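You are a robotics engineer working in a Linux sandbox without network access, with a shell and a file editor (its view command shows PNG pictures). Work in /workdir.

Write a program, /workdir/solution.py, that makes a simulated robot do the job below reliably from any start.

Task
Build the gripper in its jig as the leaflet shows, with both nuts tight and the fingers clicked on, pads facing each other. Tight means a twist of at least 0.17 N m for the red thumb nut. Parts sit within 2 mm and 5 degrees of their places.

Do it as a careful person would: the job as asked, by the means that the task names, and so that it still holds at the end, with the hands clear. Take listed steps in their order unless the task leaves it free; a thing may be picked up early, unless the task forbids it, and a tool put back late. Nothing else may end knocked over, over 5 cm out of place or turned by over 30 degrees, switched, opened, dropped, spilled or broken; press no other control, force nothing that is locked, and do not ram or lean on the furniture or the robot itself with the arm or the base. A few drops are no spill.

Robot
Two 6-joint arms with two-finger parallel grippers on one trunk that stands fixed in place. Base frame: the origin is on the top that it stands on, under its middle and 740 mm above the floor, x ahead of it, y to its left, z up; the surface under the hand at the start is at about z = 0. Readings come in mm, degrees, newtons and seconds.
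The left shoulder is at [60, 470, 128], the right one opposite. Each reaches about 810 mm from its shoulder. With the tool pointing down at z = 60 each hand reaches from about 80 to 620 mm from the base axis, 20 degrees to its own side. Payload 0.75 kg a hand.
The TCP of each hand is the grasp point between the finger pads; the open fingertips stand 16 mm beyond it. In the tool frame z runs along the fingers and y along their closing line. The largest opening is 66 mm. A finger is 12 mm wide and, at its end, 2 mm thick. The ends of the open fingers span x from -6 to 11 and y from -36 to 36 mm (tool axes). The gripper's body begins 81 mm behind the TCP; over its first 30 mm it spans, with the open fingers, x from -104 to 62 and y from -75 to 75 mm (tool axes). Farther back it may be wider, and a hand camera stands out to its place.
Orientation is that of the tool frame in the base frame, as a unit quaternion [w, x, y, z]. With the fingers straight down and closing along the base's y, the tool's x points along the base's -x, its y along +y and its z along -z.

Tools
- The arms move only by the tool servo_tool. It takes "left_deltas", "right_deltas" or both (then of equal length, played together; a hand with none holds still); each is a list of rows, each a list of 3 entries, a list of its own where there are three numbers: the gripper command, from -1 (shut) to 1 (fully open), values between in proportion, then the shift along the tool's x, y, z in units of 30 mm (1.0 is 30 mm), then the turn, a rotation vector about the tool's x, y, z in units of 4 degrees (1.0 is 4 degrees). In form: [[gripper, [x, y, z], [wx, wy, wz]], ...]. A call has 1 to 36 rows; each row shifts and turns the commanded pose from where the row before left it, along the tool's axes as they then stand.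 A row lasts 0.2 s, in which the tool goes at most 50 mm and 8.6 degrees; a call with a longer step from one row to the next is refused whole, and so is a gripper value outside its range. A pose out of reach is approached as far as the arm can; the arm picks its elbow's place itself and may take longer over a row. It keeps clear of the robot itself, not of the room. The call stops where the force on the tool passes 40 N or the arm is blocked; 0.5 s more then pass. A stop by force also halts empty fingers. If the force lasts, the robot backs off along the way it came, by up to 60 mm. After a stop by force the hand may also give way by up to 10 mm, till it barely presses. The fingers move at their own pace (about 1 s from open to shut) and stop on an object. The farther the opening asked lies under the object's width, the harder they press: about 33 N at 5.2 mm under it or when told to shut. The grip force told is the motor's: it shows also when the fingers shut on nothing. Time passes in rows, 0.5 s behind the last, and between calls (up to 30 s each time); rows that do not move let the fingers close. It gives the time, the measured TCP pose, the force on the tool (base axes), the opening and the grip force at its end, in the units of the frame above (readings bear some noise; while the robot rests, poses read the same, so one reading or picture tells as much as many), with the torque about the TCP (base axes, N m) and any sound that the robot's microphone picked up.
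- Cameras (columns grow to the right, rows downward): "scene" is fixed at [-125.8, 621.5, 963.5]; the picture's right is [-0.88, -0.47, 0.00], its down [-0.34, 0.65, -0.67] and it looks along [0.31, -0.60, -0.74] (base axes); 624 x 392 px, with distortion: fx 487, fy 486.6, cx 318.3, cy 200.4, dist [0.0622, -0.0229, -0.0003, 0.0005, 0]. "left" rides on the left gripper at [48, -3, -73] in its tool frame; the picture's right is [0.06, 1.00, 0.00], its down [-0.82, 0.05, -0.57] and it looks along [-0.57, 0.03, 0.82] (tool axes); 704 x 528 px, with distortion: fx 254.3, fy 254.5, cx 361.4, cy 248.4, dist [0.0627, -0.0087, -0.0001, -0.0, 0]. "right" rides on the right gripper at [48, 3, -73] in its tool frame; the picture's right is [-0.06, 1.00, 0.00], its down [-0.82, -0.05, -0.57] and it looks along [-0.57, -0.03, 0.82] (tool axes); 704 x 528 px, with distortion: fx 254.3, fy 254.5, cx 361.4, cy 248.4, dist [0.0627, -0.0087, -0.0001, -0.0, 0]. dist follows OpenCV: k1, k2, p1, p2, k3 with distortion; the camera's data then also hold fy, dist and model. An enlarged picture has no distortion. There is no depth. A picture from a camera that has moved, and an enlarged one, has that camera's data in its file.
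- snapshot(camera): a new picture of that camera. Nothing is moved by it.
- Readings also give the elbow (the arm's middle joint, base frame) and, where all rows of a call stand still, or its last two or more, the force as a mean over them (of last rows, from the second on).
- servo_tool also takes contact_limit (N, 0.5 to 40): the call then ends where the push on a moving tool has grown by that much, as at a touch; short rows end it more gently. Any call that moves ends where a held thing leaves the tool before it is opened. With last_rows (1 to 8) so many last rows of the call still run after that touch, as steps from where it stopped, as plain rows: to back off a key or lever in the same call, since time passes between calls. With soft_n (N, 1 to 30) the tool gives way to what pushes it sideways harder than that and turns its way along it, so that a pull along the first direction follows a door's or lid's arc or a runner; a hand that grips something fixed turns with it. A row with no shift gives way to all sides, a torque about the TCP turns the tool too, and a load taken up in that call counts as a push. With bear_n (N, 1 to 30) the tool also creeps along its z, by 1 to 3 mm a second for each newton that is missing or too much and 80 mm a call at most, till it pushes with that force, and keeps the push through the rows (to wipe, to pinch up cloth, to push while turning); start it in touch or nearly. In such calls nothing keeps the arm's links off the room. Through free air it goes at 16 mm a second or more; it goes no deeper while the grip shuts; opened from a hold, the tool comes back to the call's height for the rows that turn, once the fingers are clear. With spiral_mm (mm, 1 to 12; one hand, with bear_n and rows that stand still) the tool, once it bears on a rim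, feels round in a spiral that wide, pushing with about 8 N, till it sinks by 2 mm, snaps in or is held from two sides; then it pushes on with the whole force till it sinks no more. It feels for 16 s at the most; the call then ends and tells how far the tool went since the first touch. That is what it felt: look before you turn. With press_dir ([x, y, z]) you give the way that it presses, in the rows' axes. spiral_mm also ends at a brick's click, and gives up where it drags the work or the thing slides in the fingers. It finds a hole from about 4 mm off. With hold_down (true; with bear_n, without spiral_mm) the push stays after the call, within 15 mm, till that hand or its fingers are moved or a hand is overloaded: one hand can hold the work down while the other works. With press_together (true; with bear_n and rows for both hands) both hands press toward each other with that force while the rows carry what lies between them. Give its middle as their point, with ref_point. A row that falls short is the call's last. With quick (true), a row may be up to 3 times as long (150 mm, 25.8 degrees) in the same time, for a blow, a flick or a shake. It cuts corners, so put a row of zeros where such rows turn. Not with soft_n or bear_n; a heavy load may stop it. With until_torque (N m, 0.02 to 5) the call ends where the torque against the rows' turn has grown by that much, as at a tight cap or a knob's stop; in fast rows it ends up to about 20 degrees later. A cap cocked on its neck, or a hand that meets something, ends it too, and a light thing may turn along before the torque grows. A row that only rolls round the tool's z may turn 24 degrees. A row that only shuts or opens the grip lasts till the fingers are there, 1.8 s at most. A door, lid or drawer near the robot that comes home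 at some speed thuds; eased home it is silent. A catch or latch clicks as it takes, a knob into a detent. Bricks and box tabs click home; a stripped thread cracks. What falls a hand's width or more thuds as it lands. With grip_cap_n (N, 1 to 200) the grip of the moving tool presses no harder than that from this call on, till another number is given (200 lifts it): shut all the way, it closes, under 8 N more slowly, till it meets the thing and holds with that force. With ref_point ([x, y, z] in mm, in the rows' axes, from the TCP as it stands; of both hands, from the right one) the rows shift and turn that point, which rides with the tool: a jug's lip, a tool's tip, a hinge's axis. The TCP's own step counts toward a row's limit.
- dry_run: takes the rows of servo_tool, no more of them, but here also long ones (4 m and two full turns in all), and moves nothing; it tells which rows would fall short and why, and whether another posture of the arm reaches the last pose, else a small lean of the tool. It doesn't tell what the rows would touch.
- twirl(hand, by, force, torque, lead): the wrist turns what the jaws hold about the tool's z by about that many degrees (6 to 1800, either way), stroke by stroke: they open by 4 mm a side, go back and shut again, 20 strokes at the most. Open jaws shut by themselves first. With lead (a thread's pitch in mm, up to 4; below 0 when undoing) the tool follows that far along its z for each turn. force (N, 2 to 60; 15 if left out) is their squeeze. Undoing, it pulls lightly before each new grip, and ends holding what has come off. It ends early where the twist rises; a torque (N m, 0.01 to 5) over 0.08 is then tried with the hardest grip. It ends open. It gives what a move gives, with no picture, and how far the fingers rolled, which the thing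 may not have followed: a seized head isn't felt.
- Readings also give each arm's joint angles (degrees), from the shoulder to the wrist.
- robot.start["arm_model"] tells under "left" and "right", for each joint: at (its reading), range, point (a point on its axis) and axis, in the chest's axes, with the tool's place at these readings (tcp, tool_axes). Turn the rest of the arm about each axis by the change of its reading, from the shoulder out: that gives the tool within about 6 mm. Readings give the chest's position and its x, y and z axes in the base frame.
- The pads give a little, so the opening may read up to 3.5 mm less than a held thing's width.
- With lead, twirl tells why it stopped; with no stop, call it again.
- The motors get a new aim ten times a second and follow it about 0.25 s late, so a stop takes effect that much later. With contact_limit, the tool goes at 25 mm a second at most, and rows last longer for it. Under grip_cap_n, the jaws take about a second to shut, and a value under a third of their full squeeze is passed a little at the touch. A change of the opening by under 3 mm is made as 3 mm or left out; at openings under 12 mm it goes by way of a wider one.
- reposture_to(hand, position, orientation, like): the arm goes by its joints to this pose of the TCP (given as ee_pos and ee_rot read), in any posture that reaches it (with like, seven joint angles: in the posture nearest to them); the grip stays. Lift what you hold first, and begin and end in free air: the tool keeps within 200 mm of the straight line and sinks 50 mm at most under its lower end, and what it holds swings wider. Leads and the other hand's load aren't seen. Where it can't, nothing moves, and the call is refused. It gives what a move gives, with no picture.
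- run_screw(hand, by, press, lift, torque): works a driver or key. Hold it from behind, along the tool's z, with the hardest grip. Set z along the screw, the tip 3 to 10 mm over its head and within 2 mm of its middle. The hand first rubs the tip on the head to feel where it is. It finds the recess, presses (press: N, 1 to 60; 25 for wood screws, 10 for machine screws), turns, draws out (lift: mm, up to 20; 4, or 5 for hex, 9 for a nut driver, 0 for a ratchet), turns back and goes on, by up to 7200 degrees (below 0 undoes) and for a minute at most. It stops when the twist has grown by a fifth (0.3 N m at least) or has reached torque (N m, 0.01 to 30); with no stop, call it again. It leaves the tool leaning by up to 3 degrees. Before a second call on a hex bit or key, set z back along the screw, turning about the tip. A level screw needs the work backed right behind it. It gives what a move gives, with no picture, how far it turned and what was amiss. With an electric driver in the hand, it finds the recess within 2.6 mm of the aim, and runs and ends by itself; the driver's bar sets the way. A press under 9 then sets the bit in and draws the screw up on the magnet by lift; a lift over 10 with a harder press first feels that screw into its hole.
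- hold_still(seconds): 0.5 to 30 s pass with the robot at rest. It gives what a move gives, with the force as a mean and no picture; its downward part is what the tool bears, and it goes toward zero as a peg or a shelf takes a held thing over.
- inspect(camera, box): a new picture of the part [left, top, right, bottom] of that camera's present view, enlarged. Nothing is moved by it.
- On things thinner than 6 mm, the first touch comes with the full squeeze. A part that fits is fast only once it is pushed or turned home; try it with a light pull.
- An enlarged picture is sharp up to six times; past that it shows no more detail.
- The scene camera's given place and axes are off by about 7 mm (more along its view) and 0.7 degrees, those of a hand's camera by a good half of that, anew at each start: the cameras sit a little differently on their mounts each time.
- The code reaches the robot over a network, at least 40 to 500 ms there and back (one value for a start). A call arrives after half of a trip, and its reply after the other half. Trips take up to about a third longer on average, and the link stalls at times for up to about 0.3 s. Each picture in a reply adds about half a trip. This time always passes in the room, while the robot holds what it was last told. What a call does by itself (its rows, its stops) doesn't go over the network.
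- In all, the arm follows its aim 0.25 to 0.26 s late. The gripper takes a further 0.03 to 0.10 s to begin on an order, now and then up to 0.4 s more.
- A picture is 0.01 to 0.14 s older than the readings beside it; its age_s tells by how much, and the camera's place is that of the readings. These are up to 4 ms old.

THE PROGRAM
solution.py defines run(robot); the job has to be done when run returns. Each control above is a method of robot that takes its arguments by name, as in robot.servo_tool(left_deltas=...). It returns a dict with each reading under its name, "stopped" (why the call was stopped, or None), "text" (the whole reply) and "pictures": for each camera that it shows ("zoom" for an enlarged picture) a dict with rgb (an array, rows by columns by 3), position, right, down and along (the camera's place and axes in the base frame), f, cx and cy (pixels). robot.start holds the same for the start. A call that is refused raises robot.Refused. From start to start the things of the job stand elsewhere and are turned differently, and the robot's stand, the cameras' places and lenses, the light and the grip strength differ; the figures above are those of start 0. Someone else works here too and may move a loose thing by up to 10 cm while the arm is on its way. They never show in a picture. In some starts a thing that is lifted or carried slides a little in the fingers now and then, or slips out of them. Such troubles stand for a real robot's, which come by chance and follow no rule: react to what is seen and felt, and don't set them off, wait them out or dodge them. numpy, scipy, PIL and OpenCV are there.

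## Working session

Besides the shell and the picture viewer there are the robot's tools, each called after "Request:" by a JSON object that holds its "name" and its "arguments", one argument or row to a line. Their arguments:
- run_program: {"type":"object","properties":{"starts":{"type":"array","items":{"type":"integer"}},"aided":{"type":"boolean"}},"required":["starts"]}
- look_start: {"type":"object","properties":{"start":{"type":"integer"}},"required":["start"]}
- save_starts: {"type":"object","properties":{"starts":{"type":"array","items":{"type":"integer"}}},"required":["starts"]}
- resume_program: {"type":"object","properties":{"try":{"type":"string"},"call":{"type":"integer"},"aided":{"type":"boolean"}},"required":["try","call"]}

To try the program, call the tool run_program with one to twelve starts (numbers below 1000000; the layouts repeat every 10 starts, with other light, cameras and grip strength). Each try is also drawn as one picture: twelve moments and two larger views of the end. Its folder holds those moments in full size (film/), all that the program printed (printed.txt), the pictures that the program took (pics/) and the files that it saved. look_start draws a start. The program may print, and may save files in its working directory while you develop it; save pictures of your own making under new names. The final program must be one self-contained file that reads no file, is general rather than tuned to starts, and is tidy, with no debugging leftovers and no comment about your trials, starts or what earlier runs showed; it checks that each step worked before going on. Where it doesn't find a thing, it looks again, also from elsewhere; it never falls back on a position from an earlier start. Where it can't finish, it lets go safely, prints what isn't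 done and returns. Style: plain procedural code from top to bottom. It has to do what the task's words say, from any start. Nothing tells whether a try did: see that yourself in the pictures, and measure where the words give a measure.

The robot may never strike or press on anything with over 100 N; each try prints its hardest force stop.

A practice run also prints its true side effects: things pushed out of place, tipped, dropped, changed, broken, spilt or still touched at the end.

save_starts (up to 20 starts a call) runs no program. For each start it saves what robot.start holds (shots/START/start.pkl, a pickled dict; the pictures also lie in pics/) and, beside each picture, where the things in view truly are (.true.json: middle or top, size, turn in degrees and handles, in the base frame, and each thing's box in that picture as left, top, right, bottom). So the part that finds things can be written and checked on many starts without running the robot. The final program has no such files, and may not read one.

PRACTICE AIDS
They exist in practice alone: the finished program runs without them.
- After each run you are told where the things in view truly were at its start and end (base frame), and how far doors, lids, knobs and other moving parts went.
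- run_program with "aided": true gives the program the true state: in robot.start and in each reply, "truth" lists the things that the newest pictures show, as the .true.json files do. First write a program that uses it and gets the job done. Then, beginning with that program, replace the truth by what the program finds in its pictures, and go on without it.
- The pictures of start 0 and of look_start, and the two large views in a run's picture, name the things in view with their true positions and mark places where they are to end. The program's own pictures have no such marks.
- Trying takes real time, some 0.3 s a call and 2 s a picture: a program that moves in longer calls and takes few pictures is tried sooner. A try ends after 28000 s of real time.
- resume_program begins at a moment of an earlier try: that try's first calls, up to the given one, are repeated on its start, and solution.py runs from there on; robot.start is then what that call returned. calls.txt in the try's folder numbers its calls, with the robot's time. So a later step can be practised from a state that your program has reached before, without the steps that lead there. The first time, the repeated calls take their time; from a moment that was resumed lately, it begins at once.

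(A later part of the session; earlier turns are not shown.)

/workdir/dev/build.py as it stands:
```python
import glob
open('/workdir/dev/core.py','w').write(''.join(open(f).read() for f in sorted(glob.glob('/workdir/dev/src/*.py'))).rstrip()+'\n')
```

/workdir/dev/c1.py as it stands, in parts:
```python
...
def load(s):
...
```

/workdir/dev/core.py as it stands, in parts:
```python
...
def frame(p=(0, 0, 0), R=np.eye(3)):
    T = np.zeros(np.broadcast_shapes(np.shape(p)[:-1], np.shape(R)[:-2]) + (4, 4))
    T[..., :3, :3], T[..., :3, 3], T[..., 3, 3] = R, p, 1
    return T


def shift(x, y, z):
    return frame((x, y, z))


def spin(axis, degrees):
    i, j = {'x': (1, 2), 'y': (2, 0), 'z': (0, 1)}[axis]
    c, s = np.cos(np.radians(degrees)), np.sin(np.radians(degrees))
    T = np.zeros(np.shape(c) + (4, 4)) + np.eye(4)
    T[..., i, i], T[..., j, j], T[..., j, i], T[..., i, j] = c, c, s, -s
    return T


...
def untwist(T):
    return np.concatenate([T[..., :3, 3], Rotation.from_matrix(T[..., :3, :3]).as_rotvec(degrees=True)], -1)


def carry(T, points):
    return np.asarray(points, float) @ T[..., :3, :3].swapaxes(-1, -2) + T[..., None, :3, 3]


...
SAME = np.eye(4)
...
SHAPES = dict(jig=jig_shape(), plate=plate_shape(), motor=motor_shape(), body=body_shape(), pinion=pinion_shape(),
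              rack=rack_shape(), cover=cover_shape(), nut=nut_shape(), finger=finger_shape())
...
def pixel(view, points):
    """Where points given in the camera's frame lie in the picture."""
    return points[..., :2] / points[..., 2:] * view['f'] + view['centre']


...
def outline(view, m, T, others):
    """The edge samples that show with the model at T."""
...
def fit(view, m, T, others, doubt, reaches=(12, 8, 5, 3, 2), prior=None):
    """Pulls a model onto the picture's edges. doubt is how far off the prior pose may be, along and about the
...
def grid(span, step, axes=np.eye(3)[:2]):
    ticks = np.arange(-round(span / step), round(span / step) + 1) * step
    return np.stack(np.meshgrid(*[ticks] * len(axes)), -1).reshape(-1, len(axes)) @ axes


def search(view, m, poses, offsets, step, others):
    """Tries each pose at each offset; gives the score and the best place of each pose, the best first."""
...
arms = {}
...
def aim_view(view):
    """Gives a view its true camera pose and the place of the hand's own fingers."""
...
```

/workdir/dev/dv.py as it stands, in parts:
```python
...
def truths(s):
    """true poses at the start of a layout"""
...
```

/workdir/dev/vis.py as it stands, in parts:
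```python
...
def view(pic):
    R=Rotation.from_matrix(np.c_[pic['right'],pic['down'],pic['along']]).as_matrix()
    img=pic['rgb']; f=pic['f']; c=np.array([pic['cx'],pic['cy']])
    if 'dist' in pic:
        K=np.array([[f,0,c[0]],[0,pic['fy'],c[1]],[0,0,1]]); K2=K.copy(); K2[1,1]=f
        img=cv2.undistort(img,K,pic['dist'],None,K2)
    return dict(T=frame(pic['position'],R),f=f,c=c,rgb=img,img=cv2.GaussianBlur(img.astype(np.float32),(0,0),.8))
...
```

```bash
cd /workdir/dev; cat > src/f_find.py <<'E'

# ---------------------------------------------------------------- finding the parts

def resting(kind, turn=SAME):
    """The part turned so and set on the bench, its middle over the origin."""
    corners = carry(turn, SHAPES[kind]['corners'])
    low, high = corners.min(0), corners.max(0)
    return shift(*-(low + high)[:2] / 2, -low[2]) @ turn


# How each kind looks: its colours, after how many degrees it looks the same, and how it lies at first.
LOOKS = dict(jig=(('dark',), 180, SAME), plate=(('light',), 180, SAME), motor=(('light', 'dark'), 90, SAME),
             body=(('light',), 180, SAME), pinion=(('brass',), 30, SAME), rack=(('light', 'dark'), 360, SAME),
             cover=(('dark',), 180, SAME), nut=(('red',), 18, SAME), finger=(('orange', 'dark'), 360, spin('y', 103.4)))
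ON_BENCH = (20, 20, .8, .4, .4, 20)
CELL = 3
BENCH = np.stack(np.meshgrid(np.arange(-300, 600, CELL), np.arange(-600, 600, CELL), [0.], indexing='ij'), -1)[:, :, 0]


def from_above(view, layer, height):
    """A layer of the picture, laid out on the bench's grid at this height."""
    P = carry(inv(view['T']), BENCH + [0, 0, height])
    u = np.where((P[..., 2:] > 20) & (norm(P, axis=-1, keepdims=True) < 520), pixel(view, P), -9)
    return cv2.remap(layer.astype(np.float32), u.astype(np.float32), None, cv2.INTER_LINEAR)


def silhouette(view, things):
    mask = np.zeros(view['size'][::-1], np.uint8)
    for m, T, _ in things:
        for solid in m['solids']:
            P = carry(inv(view['T']) @ T, solid)
            P[:, 2] = np.maximum(P[:, 2], 3)
            cv2.fillConvexPoly(mask, cv2.convexHull(pixel(view, P).clip(-2e4, 2e4).astype(np.int32)), 1)
    return cv2.dilate(mask, np.ones((5, 5))) > 0


def colours(view, others):
    """Sorts the pixels by how they differ from the blue bench top."""
    red, green, blue = np.log(np.moveaxis(view['image'], 2, 0) + 5)
    tones = np.array([blue - red, green - (red + blue) / 2, (red + green + blue) / 3])
    known = ~silhouette(view, others)
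    sample = tones[:, known & (tones[2] > np.percentile(tones[2], 75) - .7)]
    sample = sample[:, sample[0] > np.percentile(sample[0], 88) - .1]
    cold, hue, bright = tones - np.median(sample, 1)[:, None, None]
    warm = cold < -.5
    dark = ~warm & ((bright < -.7) | (bright < -.35) & (cold < -.11))
    layers = dict(red=warm & (hue < .2 * cold), brass=warm & (hue > -.035 * cold), dark=dark,
                  light=~warm & ~dark & (cold < -.11), bench=~dark & (cold >= -.11))
    layers['orange'] = warm & ~layers['red'] & ~layers['brass']
    return {name: layer & known for name, layer in layers.items()}


def likely_places(view, layers, kind, rest):
    """Where a patch of the part's colour and size lies, with bench top around it."""
    names, period, _ = LOOKS[kind]
    corners = carry(rest, SHAPES[kind]['corners'])
    half, height = corners.max(0)[:2], min(corners[:, 2].max() / 2, 20 if kind != 'plate' else 8)
    own = from_above(view, np.any([layers[name] for name in names], 0), height)
    first = cv2.blur(from_above(view, layers[names[0]], height), (int(half.max() / CELL) | 1,) * 2)
    bench = from_above(view, layers['bench'], height)
    patch = grid(norm(half) + 16, CELL)
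    side = int(round(len(patch) ** .5))
    yaws = np.arange(0, min(period, 180), 15) if period > 30 else np.zeros(1)
    scores = []
    for yaw in yaws:
        out = (np.abs(carry(spin('z', -yaw), patch)[:, :2]) - half).max(1).reshape(side, side).T
        inside, around = (cv2.filter2D(layer, -1, (mask / mask.sum()).astype(np.float32))
                          for layer, mask in ((own, out < 0), (bench, (out > 4) & (out < 16))))
        scores.append(inside * around * (first > .1))
    best, which = np.max(scores, 0), np.argmax(scores, 0)
    places = []
    while best.max() > .2 and len(places) < 4:
        cell = np.unravel_index(best.argmax(), best.shape)
        places.append(frame(BENCH[cell]) @ spin('z', yaws[which[cell]]))
        best[norm(BENCH - BENCH[cell], axis=2) < half.max() + 10] = 0
    return places


def find(view, kind, others, rest=None, doubt=ON_BENCH):
    """The parts of this kind that lie on the bench in the picture."""
    m, (_, period, usual) = SHAPES[kind], LOOKS[kind]
    rest = resting(kind, usual) if rest is None else rest
    if 'layers' not in view:
        view['layers'] = colours(view, others)
    turns = np.arange(0, period, 10) if period <= 30 else np.add.outer(np.arange(0, period, 180), (-14, -7, 0, 7, 14))
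    found = []
    for spot in likely_places(view, view['layers'], kind, rest):
        results = search(view, m, spot @ spin('z', turns.ravel()) @ rest, grid(16, 2), 2, others)
        if results and results[0][0] > .03:
            T, quality, firm = max((fit(view, m, T, others, doubt, (8, 5, 3, 2)) for _, T in results[:2]),
                                   key=lambda result: result[1])
            whole = dict(view, centre=view['centre'] + 5e3, size=view['size'] + 1e4)
            shown = len(outline(view, m, T, others)) / max(1, len(outline(whole, m, T, [])))
            found.append(dict(kind=kind, T=T, score=quality * min(1, shown + .2), firm=firm, s=results[0][0], shown=shown))
    return found

E
python build.py; cat > c3.py <<'E'
from c1 import *
for s in map(int,sys.argv[1:]):
    V=load(s); A,W=pickle.load(open(f'cal{s}.pkl','rb')); arms.update(A); TR=truths(s); t0=time.time()
    best={}; false=[]
    for v in V:
        if v['tag']!='survey': continue
        aim_view(v); oth=v['fixed']+[(SHAPES['jig'],W['jig'],1)]
        for k in LOOKS:
            if k=='jig': continue
            for f in find(v,k,oth):
                c=(f['T']@inv(resting(k,LOOKS[k][2])))[:2,3]
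                m=[(i,kk) for i,(kk,th) in enumerate(TR) if norm(c-th['centre'][:2])<(12 if kk==k else 60)]
                ok=[i for i,kk in m if kk==k]
                if ok:
                    yaw=untwist(f['T']@inv(resting(k,LOOKS[k][2])))[5]; p=LOOKS[k][1]
                    best.setdefault(ok[0],[]).append((round(f['score'],2),round((yaw-TR[ok[0]][1]['yaw']+p/2)%p-p/2)))
                elif f['score']>.45: false.append((k,c.round().astype(int).tolist(),round(float(f['score']),2),[kk for i,kk in m]))
    print(s,'%.1fs'%(time.time()-t0),' '.join('%s %.2f/%d'%(k[:3],*max(best.get(i,[(0,0)]))) for i,(k,th) in enumerate(TR))); print('   false',sorted(false,key=lambda f:-f[2])[:5])
E
export OPENBLAS_NUM_THREADS=1; (python c3.py 0 1 2 3 5 >o1 2>&1 & python c3.py 4 9 7 8 >o2 2>&1; wait); cat o1 o2
```

```text
0 50.2s pla 0.81/0 mot 0.71/0 bod 0.93/-1 pin 0.71/-1 cov 0.74/0 rac 0.75/180 rac 0.77/-179 nut 0.89/9 fin 0.84/0 nut 0.86/-2 fin 0.83/1
   false [('motor', [209, -150], 0.62, ['body']), ('motor', [382, -245], 0.58, []), ('rack', [195, -176], 0.56, []), ('rack', [205, 124], 0.55, []), ('rack', [198, -204], 0.55, [])]
1 49.8s pla 0.74/0 mot 0.70/2 bod 0.92/0 pin 0.75/1 cov 0.80/0 rac 0.86/-180 rac 0.78/-180 nut 0.88/-8 fin 0.86/1 nut 0.91/-8 fin 0.84/-1
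   false [('rack', [-17, 253], 0.73, []), ('motor', [399, -234], 0.65, []), ('cover', [423, -169], 0.59, []), ('rack', [90, 100], 0.58, ['pinion']), ('rack', [412, -250], 0.58, [])]
2 49.2s pla 0.84/0 mot 0.76/0 bod 0.36/24 pin 0.69/0 cov 0.73/0 rac 0.79/-180 rac 0.75/-179 nut 0.93/-2 fin 0.86/1 nut 0.89/-3 fin 0.86/1
   false [('rack', [156, -125], 0.7, []), ('rack', [165, -133], 0.64, ['plate']), ('motor', [-187, 272], 0.63, []), ('body', [11, 253], 0.6, []), ('rack', [-54, 318], 0.58, ['body'])]
3 47.8s pla 0.73/0 mot 0.93/-1 bod 0.64/1 pin 0.73/-3 cov 0.84/0 rac 0.77/-180 rac 0.67/179 nut 0.93/4 fin 0.90/-1 nut 0.87/4 fin 0.88/-1
   false [('rack', [240, -51], 0.59, ['motor']), ('rack', [75, 170], 0.56, []), ('motor', [66, 173], 0.55, ['body']), ('rack', [242, -274], 0.55, []), ('rack', [74, 171], 0.53, [])]
5 48.9s pla 0.85/0 mot 0.79/1 bod 0.90/1 pin 0.75/4 cov 0.82/0 rac 0.75/-180 rac 0.78/-180 nut 0.91/7 fin 0.84/0 nut 0.90/0 fin 0.84/-1
   false [('plate', [165, 98], 0.64, ['body']), ('body', [176, 51], 0.63, []), ('motor', [158, 156], 0.6, ['body']), ('motor', [171, 35], 0.59, []), ('plate', [166, 95], 0.58, ['body'])]
4 48.0s pla 0.87/0 mot 0.81/-1 bod 0.81/0 pin 0.76/-3 cov 0.77/0 rac 0.73/177 rac 0.81/-179 nut 0.89/-6 fin 0.83/1 nut 0.91/-9 fin 0.83/-1
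   false [('plate', [210, -206], 0.65, ['body']), ('motor', [203, 125], 0.61, ['plate']), ('cover', [382, -299], 0.61, []), ('finger', [290, -36], 0.61, []), ('rack', [235, -155], 0.59, [])]
9 50.7s pla 0.83/0 mot 0.94/1 bod 0.95/0 pin 0.76/1 cov 0.82/1 rac 0.88/-179 rac 0.82/-179 nut 0.83/0 fin 0.84/0 nut 0.83/6 fin 0.85/0
   false [('motor', [437, -268], 0.63, []), ('rack', [108, 18], 0.58, []), ('rack', [276, 249], 0.58, ['plate']), ('rack', [430, -261], 0.56, []), ('rack', [107, 19], 0.54, [])]
7 50.5s pla 0.78/0 mot 0.74/-1 bod 0.93/-1 pin 0.70/-5 cov 0.69/-1 rac 0.66/2 rac 0.82/-180 nut 0.89/0 fin 0.88/0 nut 0.90/-7 fin 0.81/0
   false [('plate', [-4, 284], 0.62, ['body']), ('motor', [-20, 317], 0.61, ['body']), ('rack', [-13, 332], 0.6, ['body']), ('rack', [-47, 311], 0.58, ['body']), ('motor', [-154, 224], 0.58, [])]
8 47.8s pla 0.85/0 mot 0.78/1 bod 0.76/1 pin 0.69/3 cov 0.65/0 rac 0.60/-180 rac 0.52/-4 nut 0.89/-3 fin 0.89/0 nut 0.91/7 fin 0.78/0
   false [('body', [14, 240], 0.78, []), ('rack', [216, 27], 0.65, []), ('rack', [265, -180], 0.61, []), ('cover', [203, 262], 0.59, []), ('cover', [-130, 178], 0.59, [])]
```

```bash
cd /workdir; ls; ls dev dev/src runs; wc -l dev/src/*.py; cat dev/build.py; cat dev/src/a_frames.py dev/src/b_shapes.py
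```

```text
dev
pics
runs
shots
solution.py
start0
v
dev:
__pycache__
big.pkl
build.py
c1.py
c2.py
c3.py
cal0.pkl
cal1.pkl
cal2.pkl
cal3.pkl
cal4.pkl
cal5.pkl
cal7.pkl
cal8.pkl
cal9.pkl
core.py
dv.py
e1.py
e2.py
e3.py
e4.py
e5.py
e6.py
e7.py
e8.py
e9.py
jig0.pkl
jig1.pkl
jig2.pkl
jig3.pkl
jig4.pkl
jig5.pkl
jig7.pkl
jig8.pkl
jig9.pkl
o1
o2
pfit.py
shapes.py
sheet.py
smalla.pkl
smallb.pkl
src
t1.py
t2.py
t3.py
t4.py
t5.py
t6.py
t7.py
t8.py
tile.py
vis.py
xlib.py

dev/src:
a_frames.py
b_shapes.py
c_vision.py
d_arm.py
e_look.py
f_find.py

runs:
002_start1
003_start0
004_start1
005_start0
006_start0
006_start4
007_start0
008_start5
009_start5
010_start0
010_start1
010_start2
010_start3
010_start4
010_start5
010_start6
010_start7
010_start8
010_start9
011_start5
011_start6
   71 dev/src/a_frames.py
  152 dev/src/b_shapes.py
  144 dev/src/c_vision.py
   95 dev/src/d_arm.py
   77 dev/src/e_look.py
   96 dev/src/f_find.py
  635 total
import glob
open('/workdir/dev/core.py','w').write(''.join(open(f).read() for f in sorted(glob.glob('/workdir/dev/src/*.py'))).rstrip()+'\n')
"""Builds the small gripper in its jig.

The hand cameras first calibrate both arms on the jig and survey the bench. Each part is then
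found, gripped, measured in the hand, lined up over its place, lowered and checked.
Lengths are in mm and angles in degrees; poses are 4 x 4 matrices.
"""
import itertools

import cv2
import numpy as np
from numpy.linalg import inv, norm
from scipy.optimize import least_squares
from scipy.spatial import ConvexHull
from scipy.spatial.transform import Rotation


class Trouble(Exception):
    """A step did not work out."""


# ---------------------------------------------------------------- poses

def frame(p=(0, 0, 0), R=np.eye(3)):
    T = np.zeros(np.broadcast_shapes(np.shape(p)[:-1], np.shape(R)[:-2]) + (4, 4))
    T[..., :3, :3], T[..., :3, 3], T[..., 3, 3] = R, p, 1
    return T


def shift(x, y, z):
    return frame((x, y, z))


def spin(axis, degrees):
    i, j = {'x': (1, 2), 'y': (2, 0), 'z': (0, 1)}[axis]
    c, s = np.cos(np.radians(degrees)), np.sin(np.radians(degrees))
    T = np.zeros(np.shape(c) + (4, 4)) + np.eye(4)
    T[..., i, i], T[..., j, j], T[..., j, i], T[..., i, j] = c, c, s, -s
    return T


def twist(v):
    """The pose given by a shift and a rotation vector."""
    v = np.array(v, float)
    return frame(v[..., :3], Rotation.from_rotvec(v[..., 3:], degrees=True).as_matrix())


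def untwist(T):
    return np.concatenate([T[..., :3, 3], Rotation.from_matrix(T[..., :3, :3]).as_rotvec(degrees=True)], -1)


def carry(T, points):
    return np.asarray(points, float) @ T[..., :3, :3].swapaxes(-1, -2) + T[..., None, :3, 3]


def place_of(T):
    return T[..., :3, 3]


def gap_between(A, B):
    """The shift and turn from A to B, along the outer frame's axes."""
    return untwist(frame(place_of(B) - place_of(A), B[..., :3, :3] @ A[..., :3, :3].swapaxes(-1, -2)))


def raised(T, height):
    return shift(0, 0, height) @ T


SAME = np.eye(4)
DOWN = spin('y', 180)
BOTH = (1, -1)


# ---------------------------------------------------------------- shapes

def box(x0, x1, y0, y1, z0, z1):
    return np.array(list(itertools.product((x0, x1), (y0, y1), (z0, z1))), float)


def disc(x, y, r, z, n=20):
    a = np.arange(n) * 2 * np.pi / n
    return np.c_[x + r * np.cos(a), y + r * np.sin(a), np.full(n, z)]


def turned(x, y, *profile):
    return np.vstack([disc(x, y, r, z) for r, z in profile])


def square(half, z):
    return np.array([(-half, -half, z), (half, -half, z), (half, half, z), (-half, half, z)])


def rounded(half, r, z0, z1):
    arc = disc(half - r, half - r, r, 0, 16)[:5]
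    return np.vstack([arc * [sx, sy, 0] + [0, 0, z] for sx in BOTH for sy in BOTH for z in (z0, z1)])


def mirrored(points, axis):
    flip = np.where(np.arange(3) == axis, -1, 1)
    return np.vstack([points, np.multiply(points, flip)]).astype(float)


def depth_in(m, points):
    """How far points lie outside a model (below zero: inside)."""
    return np.maximum.reduceat(points @ m['planes'][:, :3].T + m['planes'][:, 3], m['first'], axis=-1).min(-1)


def model(solids, rims=(), step=1.5):
    """Convex solids and the rims of holes, as face planes and as samples along the edges."""
    planes, rows = [], []

    def sample(a, b, n1, n2, rim):
        length = norm(b - a)
        n = max(1, int(length / step))
        rows.extend((*(a + t * (b - a)), *((b - a) / length), *n1, *n2, length / n, rim)
                    for t in (np.arange(n) + .5) / n)

    for points in solids:
        hull = ConvexHull(points)
        planes.append(np.unique(hull.equations.round(4) + 0.0, axis=0))
        normals = hull.equations[:, :3]
        for (i, k), j in np.ndenumerate(hull.neighbors):
            if j > i and normals[i] @ normals[j] < .9999:
                sample(*points[np.delete(hull.simplices[i], k)], normals[i], normals[j], 0)
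    for points, side in rims:
        for a, b in zip(points, np.roll(points, 1, 0)):
            sample(a, b, (0, 0, side), (0, 0, side), 1)
    corners = np.vstack(solids)
    m = dict(solids=solids, planes=np.vstack(planes), first=np.cumsum([0] + [len(p) for p in planes[:-1]]),
             corners=corners, low=corners.min(0), high=corners.max(0))
    P, D, n1, n2, length, rim = np.split(np.array(rows), [3, 6, 9, 12, 13], axis=1)
    rim, smooth = rim[:, 0] > 0, (n1 * n2).sum(1) > .85
    a, b, c = (depth_in(m, P + .1 * d) < 0 for d in (n1 - n2, n2 - n1, n1 + n2))
    keep = rim | ~c & (smooth | ~(a | b))
    m.update(P=P[keep], D=D[keep], n1=n1[keep], n2=n2[keep], length=length[keep, 0], crease=(rim | ~smooth)[keep])
    return m


def skin(solids, step):
    """Points spread over the faces of convex solids."""
    points = []
    for solid in solids:
        for a, b, c in solid[ConvexHull(solid).simplices]:
            n = int(max(norm(a - b), norm(b - c), norm(c - a)) / step) + 1
            points += [(a * i + b * j + c * (n - i - j)) / n for i in range(n + 1) for j in range(n + 1 - i)]
    points = np.vstack(list(solids) + [points])
    spread = points[np.unique(np.round(points / step), axis=0, return_index=True)[1]]
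    return np.unique(np.vstack([spread] + [s for s in solids if len(s) < 20]), axis=0)


def jig_shape():
    solids = [box(-92, 92, -42, 42, 0, 8)]
    for s in BOTH:
        solids.append(box(s * 65.5, s * 73.1, -25.5, 25.5, 7, 13.6))
        for u in BOTH:
            solids += [box(s * 45, s * 73.1, u * 24.5, u * 32.1, 7, 13.6), turned(s * 83, u * 32, (5, 7), (5, 13.2))]
    return model(solids, step=2.5)


def plate_shape():
    studs = [turned(s * 53, 0, (2.9, 11), (2.9, 71), (2, 72)) for s in BOTH]
    return model([box(-65, 65, -24, 24, 0, 12.5)] + studs, [(square(17.8, 12.5), 1)])


def motor_shape():
    return model([rounded(17.5, 2.8, 0, 7), rounded(16.9, 2.8, 6, 27), rounded(17.5, 2.8, 26, 33),
                  turned(0, 0, (3, 32), (3, 54.1), (2.1, 55))])


def body_shape():
    walls = [box(-65, 65, s * 20.4, s * 24, 33, 44.5) for s in BOTH]
    islands = [box(s * 16, s * 65, -10, 10, 33, 44.5) for s in BOTH]
    holes = [(disc(s * 53, 0, 3.3, 44.5), 1) for s in BOTH] + [(disc(0, 0, 5, 34), 1)]
    return model([box(-65, 65, -24, 24, 0, 34)] + walls + islands, holes)


def pinion_shape():
    tooth = mirrored([(9.1, 1.14, 0), (13.6, .59, 0), (9.1, 1.14, 8.7), (13.6, .59, 8.7), (9.1, .8, 10),
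                      (12.9, .4, 10)], 1)
    teeth = [carry(spin('z', 30 * k), tooth) for k in range(12)]
    return model([turned(0, 0, (9.7, 0), (9.7, 10)), turned(0, 0, (6.7, 9), (6.7, 20))] + teeth,
                 [(disc(0, 0, 3.3, 20), 1)], step=1)


def rack_shape():
    tooth = mirrored([(2.6, -.4, 0), (.7, -4.7, 0), (2.6, -.4, 8.1), (.7, -4.7, 8.1), (1.2, -.4, 9.6),
                      (.4, -3.7, 9.6)], 0)
    teeth = [tooth + [(k - 3.5) * 6.283, 0, 0] for k in range(8)]
    return model([box(-25.8, 27, -.7, 5, 0, 9.6), box(13, 27, -1.9, 5, 9.59, 20.5), box(15, 25, -1, 4, 19, 32)]
                 + teeth, step=1)


def cover_shape():
    rails = [box(-65, 65, s * 20.5, s * 24, 0, 7.5) for s in BOTH]
    ends = [box(s * 41, s * 65, -24, 24, 0, 7.5) for s in BOTH]
    holes = [(disc(x, 0, r, z), side) for x, r in ((-53, 3.3), (0, 7.5), (53, 3.3)) for z, side in ((7.5, 1), (0, -1))]
    return model([box(-65, 65, -12.5, 12.5, 0, 7.5)] + rails + ends, holes)


def nut_shape():
    return model([turned(0, 0, (6.5, 0), (6.5, 7)), turned(0, 0, (11, 6), (11, 13), (10.1, 14))],
                 [(disc(0, 0, 3.25, 14), 1), (disc(0, 0, 3.25, 0), -1)], step=1)


def finger_shape():
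    blade = mirrored([(-6.7, 9, 15), (9, 9, 15), (-1.4, 9, 58), (-6.7, 9, 58)], 1)
    socket = np.array([(-5.2, 13.65, 0), (5.2, 13.65, 0), (5.2, 19.4, 0), (-5.2, 19.4, 0)])
    return model([box(-9, 9, -9, 23.5, 0, 16), blade, box(-9.7, -5.7, -8, 8, 33, 57)], [(socket, -1)], step=1)


SHAPES = dict(jig=jig_shape(), plate=plate_shape(), motor=motor_shape(), body=body_shape(), pinion=pinion_shape(),
              rack=rack_shape(), cover=cover_shape(), nut=nut_shape(), finger=finger_shape())

JAW = [np.array([(5, 0, 16.5), (-5, 0, 16.5), (5, 1.8, 16.5), (-5, 1.8, 16.5), (16.5, 6, -36), (17.5, 22, -36),
                 (-27, 8, -55), (-27, 26, -55), (16.5, 8.5, -62), (16.5, 26, -62), (-24, 9, -62), (-24, 26, -62)]),
       np.array([(x, y, z) for x, z in ((16, -37), (22, -43), (22, -50), (19, -64), (10, -64)) for y in (8, 27)], float),
       box(-22, 20, 8, 30, -82, -62)]
JAWS = {s: model([solid * [1, s, 1] for solid in JAW], step=50) for s in BOTH}
JAW_POINTS = np.vstack([skin(JAW[:1], 5), skin(JAW[1:], 10)])
PALM_POINTS = skin([box(-20, 20, -69, 69, -105, -81), box(-25, 25, -28, 28, -215, -105), box(20, 62, -10, 10, -90, -70),
                    box(-104, -55, -22, 22, -130, -86), box(-55, -20, -14, 14, -135, -105)], 14)
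MAST = model([turned(0, 0, (46, 0), (46, 45)), box(-31, 31, -31, 31, 40, 62), turned(0, 0, (30, 60), (30, 90)),
              box(-24, 22, -25, 25, 88, 115), np.vstack([disc(-5, 0, 18, 100), disc(-140, 0, 18, 600)])], step=50)
```

```bash
cd /workdir; cat dev/src/c_vision.py dev/src/d_arm.py
```

```text
# ---------------------------------------------------------------- fitting models to pictures

def pixel(view, points):
    """Where points given in the camera's frame lie in the picture."""
    return points[..., :2] / points[..., 2:] * view['f'] + view['centre']


def hidden(points, m, T, grow):
    """Which points (camera frame) lie behind the model that stands at T (camera frame)."""
    back, planes = inv(T), m['planes']
    here = carry(back, points) @ planes[:, :3].T + planes[:, 3] - grow
    eye = planes[:, :3] @ place_of(back) + planes[:, 3] - grow
    with np.errstate(all='ignore'):
        t = here / (here - eye)
    enter = np.maximum.reduceat(np.where(here > 0, np.where(eye > 0, 2, t), 0), m['first'], axis=1)
    leave = np.minimum.reduceat(np.where((here <= 0) & (eye > 0), t, 1), m['first'], axis=1)
    return (enter < leave).any(1)


def in_sight(view, points, others):
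    """Which points (camera frame) are inside the picture and behind none of the others."""
    u = pixel(view, points)
    seen = (points[:, 2] > 5) & (u > 3).all(1) & (u < view['size'] - 4).all(1)
    back = inv(view['T'])
    for m, T, grow in others:
        if seen.any():
            seen[seen] = ~hidden(points[seen], m, back @ T, grow)
    return seen


def outline(view, m, T, others):
    """The edge samples that show with the model at T."""
    local = inv(view['T']) @ T
    ray = place_of(inv(local)) - m['P']
    front1, front2 = (ray * m['n1']).sum(1) > 0, (ray * m['n2']).sum(1) > 0
    i = np.flatnonzero((front1 != front2) | m['crease'] & front1)
    return i[in_sight(view, carry(local, m['P'][i]), [(m, T, -.06), *others])]


def nearest_edges(view, points, directions, reach):
    """For each sample: the nearest strong edge across it, its normal, its weight and the pixels per mm."""
    u = pixel(view, points)
    along = pixel(view, points + .1 * directions) - u
    scale = norm(along, axis=1) + 1e-9
    along /= scale[:, None]
    normal = np.c_[-along[:, 1], along[:, 0]]
    steps = np.arange(-np.ceil(reach) - 2, np.ceil(reach) + 3)
    profile = 0
    for k in (-1.5, 0, 1.5):
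        at = (u[:, None] + normal[:, None] * steps[:, None] + k * along[:, None]).astype(np.float32)
        profile = profile + cv2.remap(view['image'], at, None, cv2.INTER_LINEAR, borderMode=cv2.BORDER_REPLICATE) / 3
    slope = norm(profile[:, 2:] - profile[:, :-2], axis=2) / 2
    a, b, c = slope[:, :-2], slope[:, 1:-1], slope[:, 2:]
    peak = (b > a) & (b >= c)
    offset = steps[2:-2] + np.where(peak, .5 * (a - c) / np.minimum(a - 2 * b + c, -1e-9), 0)
    contrast = np.where(peak, b / (profile[:, 2:-2].mean(2) + 25), 0)
    contrast[contrast < .008] = 0
    best = np.arange(len(u)), (contrast / (contrast + .04) * np.exp(-.5 * (offset / reach / .6) ** 2)).argmax(1)
    return u + normal * offset[best][:, None], normal, contrast[best] / (contrast[best] + .03), scale * 10


def fit(view, m, T, others, doubt, reaches=(12, 8, 5, 3, 2), prior=None):
    """Pulls a model onto the picture's edges. doubt is how far off the prior pose may be, along and about the
    base axes. Gives the pose, the share of its edges that were found, and how firmly they hold it."""
    prior = T if prior is None else prior
    back, stiffness = inv(view['T']), np.array(doubt, float) ** -2
    for n, reach in enumerate(reaches):
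        if n % 2 == 0:
            i = outline(view, m, T, others)
            if len(i) < 12:
                return T, 0, np.zeros((6, 6))
        local = back @ T
        found, normal, weight, scale = nearest_edges(view, carry(local, m['P'][i]), m['D'][i] @ local[:3, :3].T, reach)
        share, spread = np.minimum(m['length'][i] * scale / 5, 1), max(.5, reach / 4)
        for _ in range(4):
            P = carry(back @ T, m['P'][i])
            miss = ((found - pixel(view, P)) * normal).sum(1)
            G = np.c_[normal, -(normal * P[:, :2]).sum(1) / P[:, 2]] * view['f'] / P[:, 2:] @ back[:3, :3]
            J = np.c_[G, np.radians(np.cross(m['P'][i] @ T[:3, :3].T, G))]
            W = weight * share / (1 + (miss / spread) ** 2) ** 2 / spread ** 2 / 4
            firm = J.T @ (J * W[:, None])
            step = twist(np.linalg.solve(firm + np.diag(stiffness), J.T @ (W * miss) + stiffness * gap_between(T, prior)))
            T = frame(place_of(T) + place_of(step), step[:3, :3] @ T[:3, :3])
    return T, (share * np.minimum(weight / .4, 1) * np.exp(-.5 * miss ** 2)).sum() / share.sum(), firm


def fit_well(view, m, T, others, doubt, prior=None, tries=6, good=.85):
    """The best of several fits begun around T."""
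    prior = T if prior is None else prior
    scatter = np.random.default_rng(0)
    best = fit(view, m, T, others, doubt, prior=prior)
    for _ in range(tries):
        if best[1] >= good:
            break
        step = twist(scatter.normal(size=6) * np.minimum(doubt, (1.5, 1.5, 3, 2, 2, 2)))
        start = frame(place_of(best[0]) + place_of(step), step[:3, :3] @ best[0][:3, :3])
        best = max(best, fit(view, m, start, others, doubt, prior=prior), key=lambda result: result[1])
    return best


def edge_maps(view, scale):
    """Edge strength in eight directions, in the picture shrunk by scale."""
    if scale not in view['edges']:
        image = np.log(cv2.resize(view['image'], None, fx=scale, fy=scale, interpolation=cv2.INTER_AREA) + 25)
        gx, gy = cv2.Sobel(image, -1, 1, 0) / 8, cv2.Sobel(image, -1, 0, 1) / 8
        maps = np.array([norm(gx * float(np.cos(a)) + gy * float(np.sin(a)), axis=2) for a in np.arange(8) * np.pi / 8])
        maps = np.maximum(maps - .8 * np.roll(maps, 4, 0), 0)
        maps /= maps + .03
        view['edges'][scale] = np.array([cv2.GaussianBlur(g, (0, 0), .8) - .7 * cv2.blur(g, (11, 11)) for g in maps])
    return view['edges'][scale]


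def grid(span, step, axes=np.eye(3)[:2]):
    ticks = np.arange(-round(span / step), round(span / step) + 1) * step
    return np.stack(np.meshgrid(*[ticks] * len(axes)), -1).reshape(-1, len(axes)) @ axes


def search(view, m, poses, offsets, step, others):
    """Tries each pose at each offset; gives the score and the best place of each pose, the best first."""
    back, results = inv(view['T']), []
    scale = 2 ** min(0, np.round(2 * np.log2(1.5 * (back @ poses[0])[2, 3] / step / view['f'])) / 2)
    maps = edge_maps(view, scale)
    for T in poses:
        i = outline(view, m, T, others)
        if len(i) < 12:
            continue
        P = carry(back @ T, m['P'][i])
        along = pixel(view, P + .1 * m['D'][i] @ (back @ T)[:3, :3].T) - pixel(view, P)
        run = np.cumsum(norm(along, axis=1) * m['length'][i])
        j = np.searchsorted(run, (np.arange(150) + .5) / 150 * run[-1])
        way = np.round(np.arctan2(along[j, 1], along[j, 0]) / np.pi * 8 + 4).astype(int) % 8
        u = np.floor((pixel(view, P[j] + (offsets @ back[:3, :3].T)[:, None]) + .5) * scale).astype(int)
        inside = (u >= 0).all(2) & (u < maps.shape[:0:-1]).all(2)
        u[~inside] = 0
        scores = (maps[way, u[..., 1], u[..., 0]] * inside).mean(1)
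        results.append((scores.max(), frame(offsets[scores.argmax()]) @ T))
    return sorted(results, key=lambda result: -result[0])


def yawed(T, degrees):
    """T turned about the upright through its origin."""
    return frame(place_of(T), (spin('z', degrees) @ T)[..., :3, :3])


# ---------------------------------------------------------------- the arms

SIDES = {'left': 1, 'right': -1}
JOINT_AXES = 'zyyzyz'
JOINT_RANGE = np.array([(-150, 150), (-80, 76), (14, 160), (-115, 115), (14, 121), (-169, 169)])
FRICTION = np.array([.21, 1.05, .5, .2, .28, .27])  # how far each joint trails its aim
# What is calibrated for each arm: joint offsets, joint sag, the camera's mount, the arm's foot.
FLAW_SIZE = np.array([1.2, .7, .7, 2, 1.5, 1.5] + [.001, .08, .08, .08, .08, .001] + [3, 3, 3, .4, .4, .4] + [.7] * 3)

robot = None
arms = {}
world = {}


def new_arm(hand):
    points = np.array(robot.start['arm_model'][hand]['point'])
    shoulder, elbow, wrist = points[[1, 3, 5]]
    tcp = np.array(robot.start['arm_model'][hand]['tcp'])
    picture = robot.start['pictures'][hand]
    arm = dict(hand=hand, side=SIDES[hand], shoulder=shoulder + [0, 0, robot.start['chest position'][2]],
               links=(0, 0, norm(elbow - shoulder), norm(wrist - elbow), 0, norm(tcp - wrist)),
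               lens={key: picture[key] for key in ('f', 'cx', 'cy', 'dist')}, size=np.array(picture['rgb'].shape[1::-1]),
               flaws=np.zeros(len(FLAW_SIZE)), skew=np.zeros(3), pairs=[], grip=1, held=None)
    take_readings(arm, robot.start)
    arm['mount'] = inv(arm['reading']) @ camera_frame(picture)
    arm['aim'] = arm['q']
    return arm


def camera_frame(picture):
    axes = np.c_[picture['right'], picture['down'], picture['along']]
    return frame(picture['position'], Rotation.from_matrix(axes).as_matrix())


def take_readings(arm, reply):
    hand = arm['hand']
    arm['reading'] = frame(reply[hand + '_ee_pos'], Rotation.from_quat(np.roll(reply[hand + '_ee_rot'], -1)).as_matrix())
    arm['q'] = solve(arm, frame(arm['skew']) @ arm['reading'])
    arm['gap'] = reply[hand + '_finger_gap']


def chain(arm, q):
    """The frames of the six joints; the last is the tool's."""
    frames = [frame(arm['shoulder'])]
    for j, (axis, length) in enumerate(zip(JOINT_AXES, arm['links'])):
        frames.append(frames[-1] @ shift(0, 0, length) @ spin(axis, q[..., j]))
    return frames[1:]


def solve(arm, T):
    """The joint angles for a tool pose, elbow up."""
    _, _, upper, fore, _, tool = arm['links']
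    x, y, z = np.moveaxis(place_of(T) - tool * T[..., :3, 2] - arm['shoulder'], -1, 0)
    elbow = np.arccos(np.clip((x * x + y * y + z * z - upper ** 2 - fore ** 2) / (2 * upper * fore), -1, 1))
    waist = np.arctan2(y, x)
    shoulder = np.arctan2(np.hypot(x, y), z) - np.arctan2(fore * np.sin(elbow), upper + fore * np.cos(elbow))
    R = spin('y', -np.degrees(shoulder + elbow)) @ spin('z', -np.degrees(waist)) @ T
    return np.degrees(np.stack([waist, shoulder, elbow, np.arctan2(R[..., 1, 2], R[..., 0, 2]),
                                np.arccos(np.clip(R[..., 2, 2], -1, 1)), np.arctan2(R[..., 2, 1], -R[..., 2, 0])], -1))


def jacobian(arm, q, point):
    """How a point riding on the tool (tool frame) shifts and turns for a degree of each joint."""
    frames = chain(arm, q)
    axes = np.stack([T[..., :3, 'xyz'.index(axis)] for T, axis in zip(frames, JOINT_AXES)], -2)
    levers = carry(frames[-1], [point]) - np.stack([place_of(T) for T in frames], -2)
    return np.concatenate([np.radians(np.cross(axes, levers)), axes], -1).swapaxes(-1, -2)


def bend(arm, q):
    """By how much the joints truly stand off their readings."""
    return arm['flaws'][:6] - arm['flaws'][6:12] * np.degrees(jacobian(arm, q, (-10, 0, -120))[..., 2, :]) / 100


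def tool_at(arm, q=None):
    """The true pose of the tool at these joint readings."""
    q = arm['q'] if q is None else q
    return frame(arm['flaws'][18:]) @ chain(arm, q + bend(arm, q))[-1]


def camera_mount(arm):
    return arm['mount'] @ twist(arm['flaws'][12:18])


def joints_for(arm, T):
    """The joint readings at which the tool truly has this pose."""
    q = solve(arm, frame(-arm['flaws'][18:]) @ T)
    return q - bend(arm, q)


def in_reach(arm, T):
    q = joints_for(arm, T)
    return ((q > JOINT_RANGE[:, 0]) & (q < JOINT_RANGE[:, 1])).all(-1)
```

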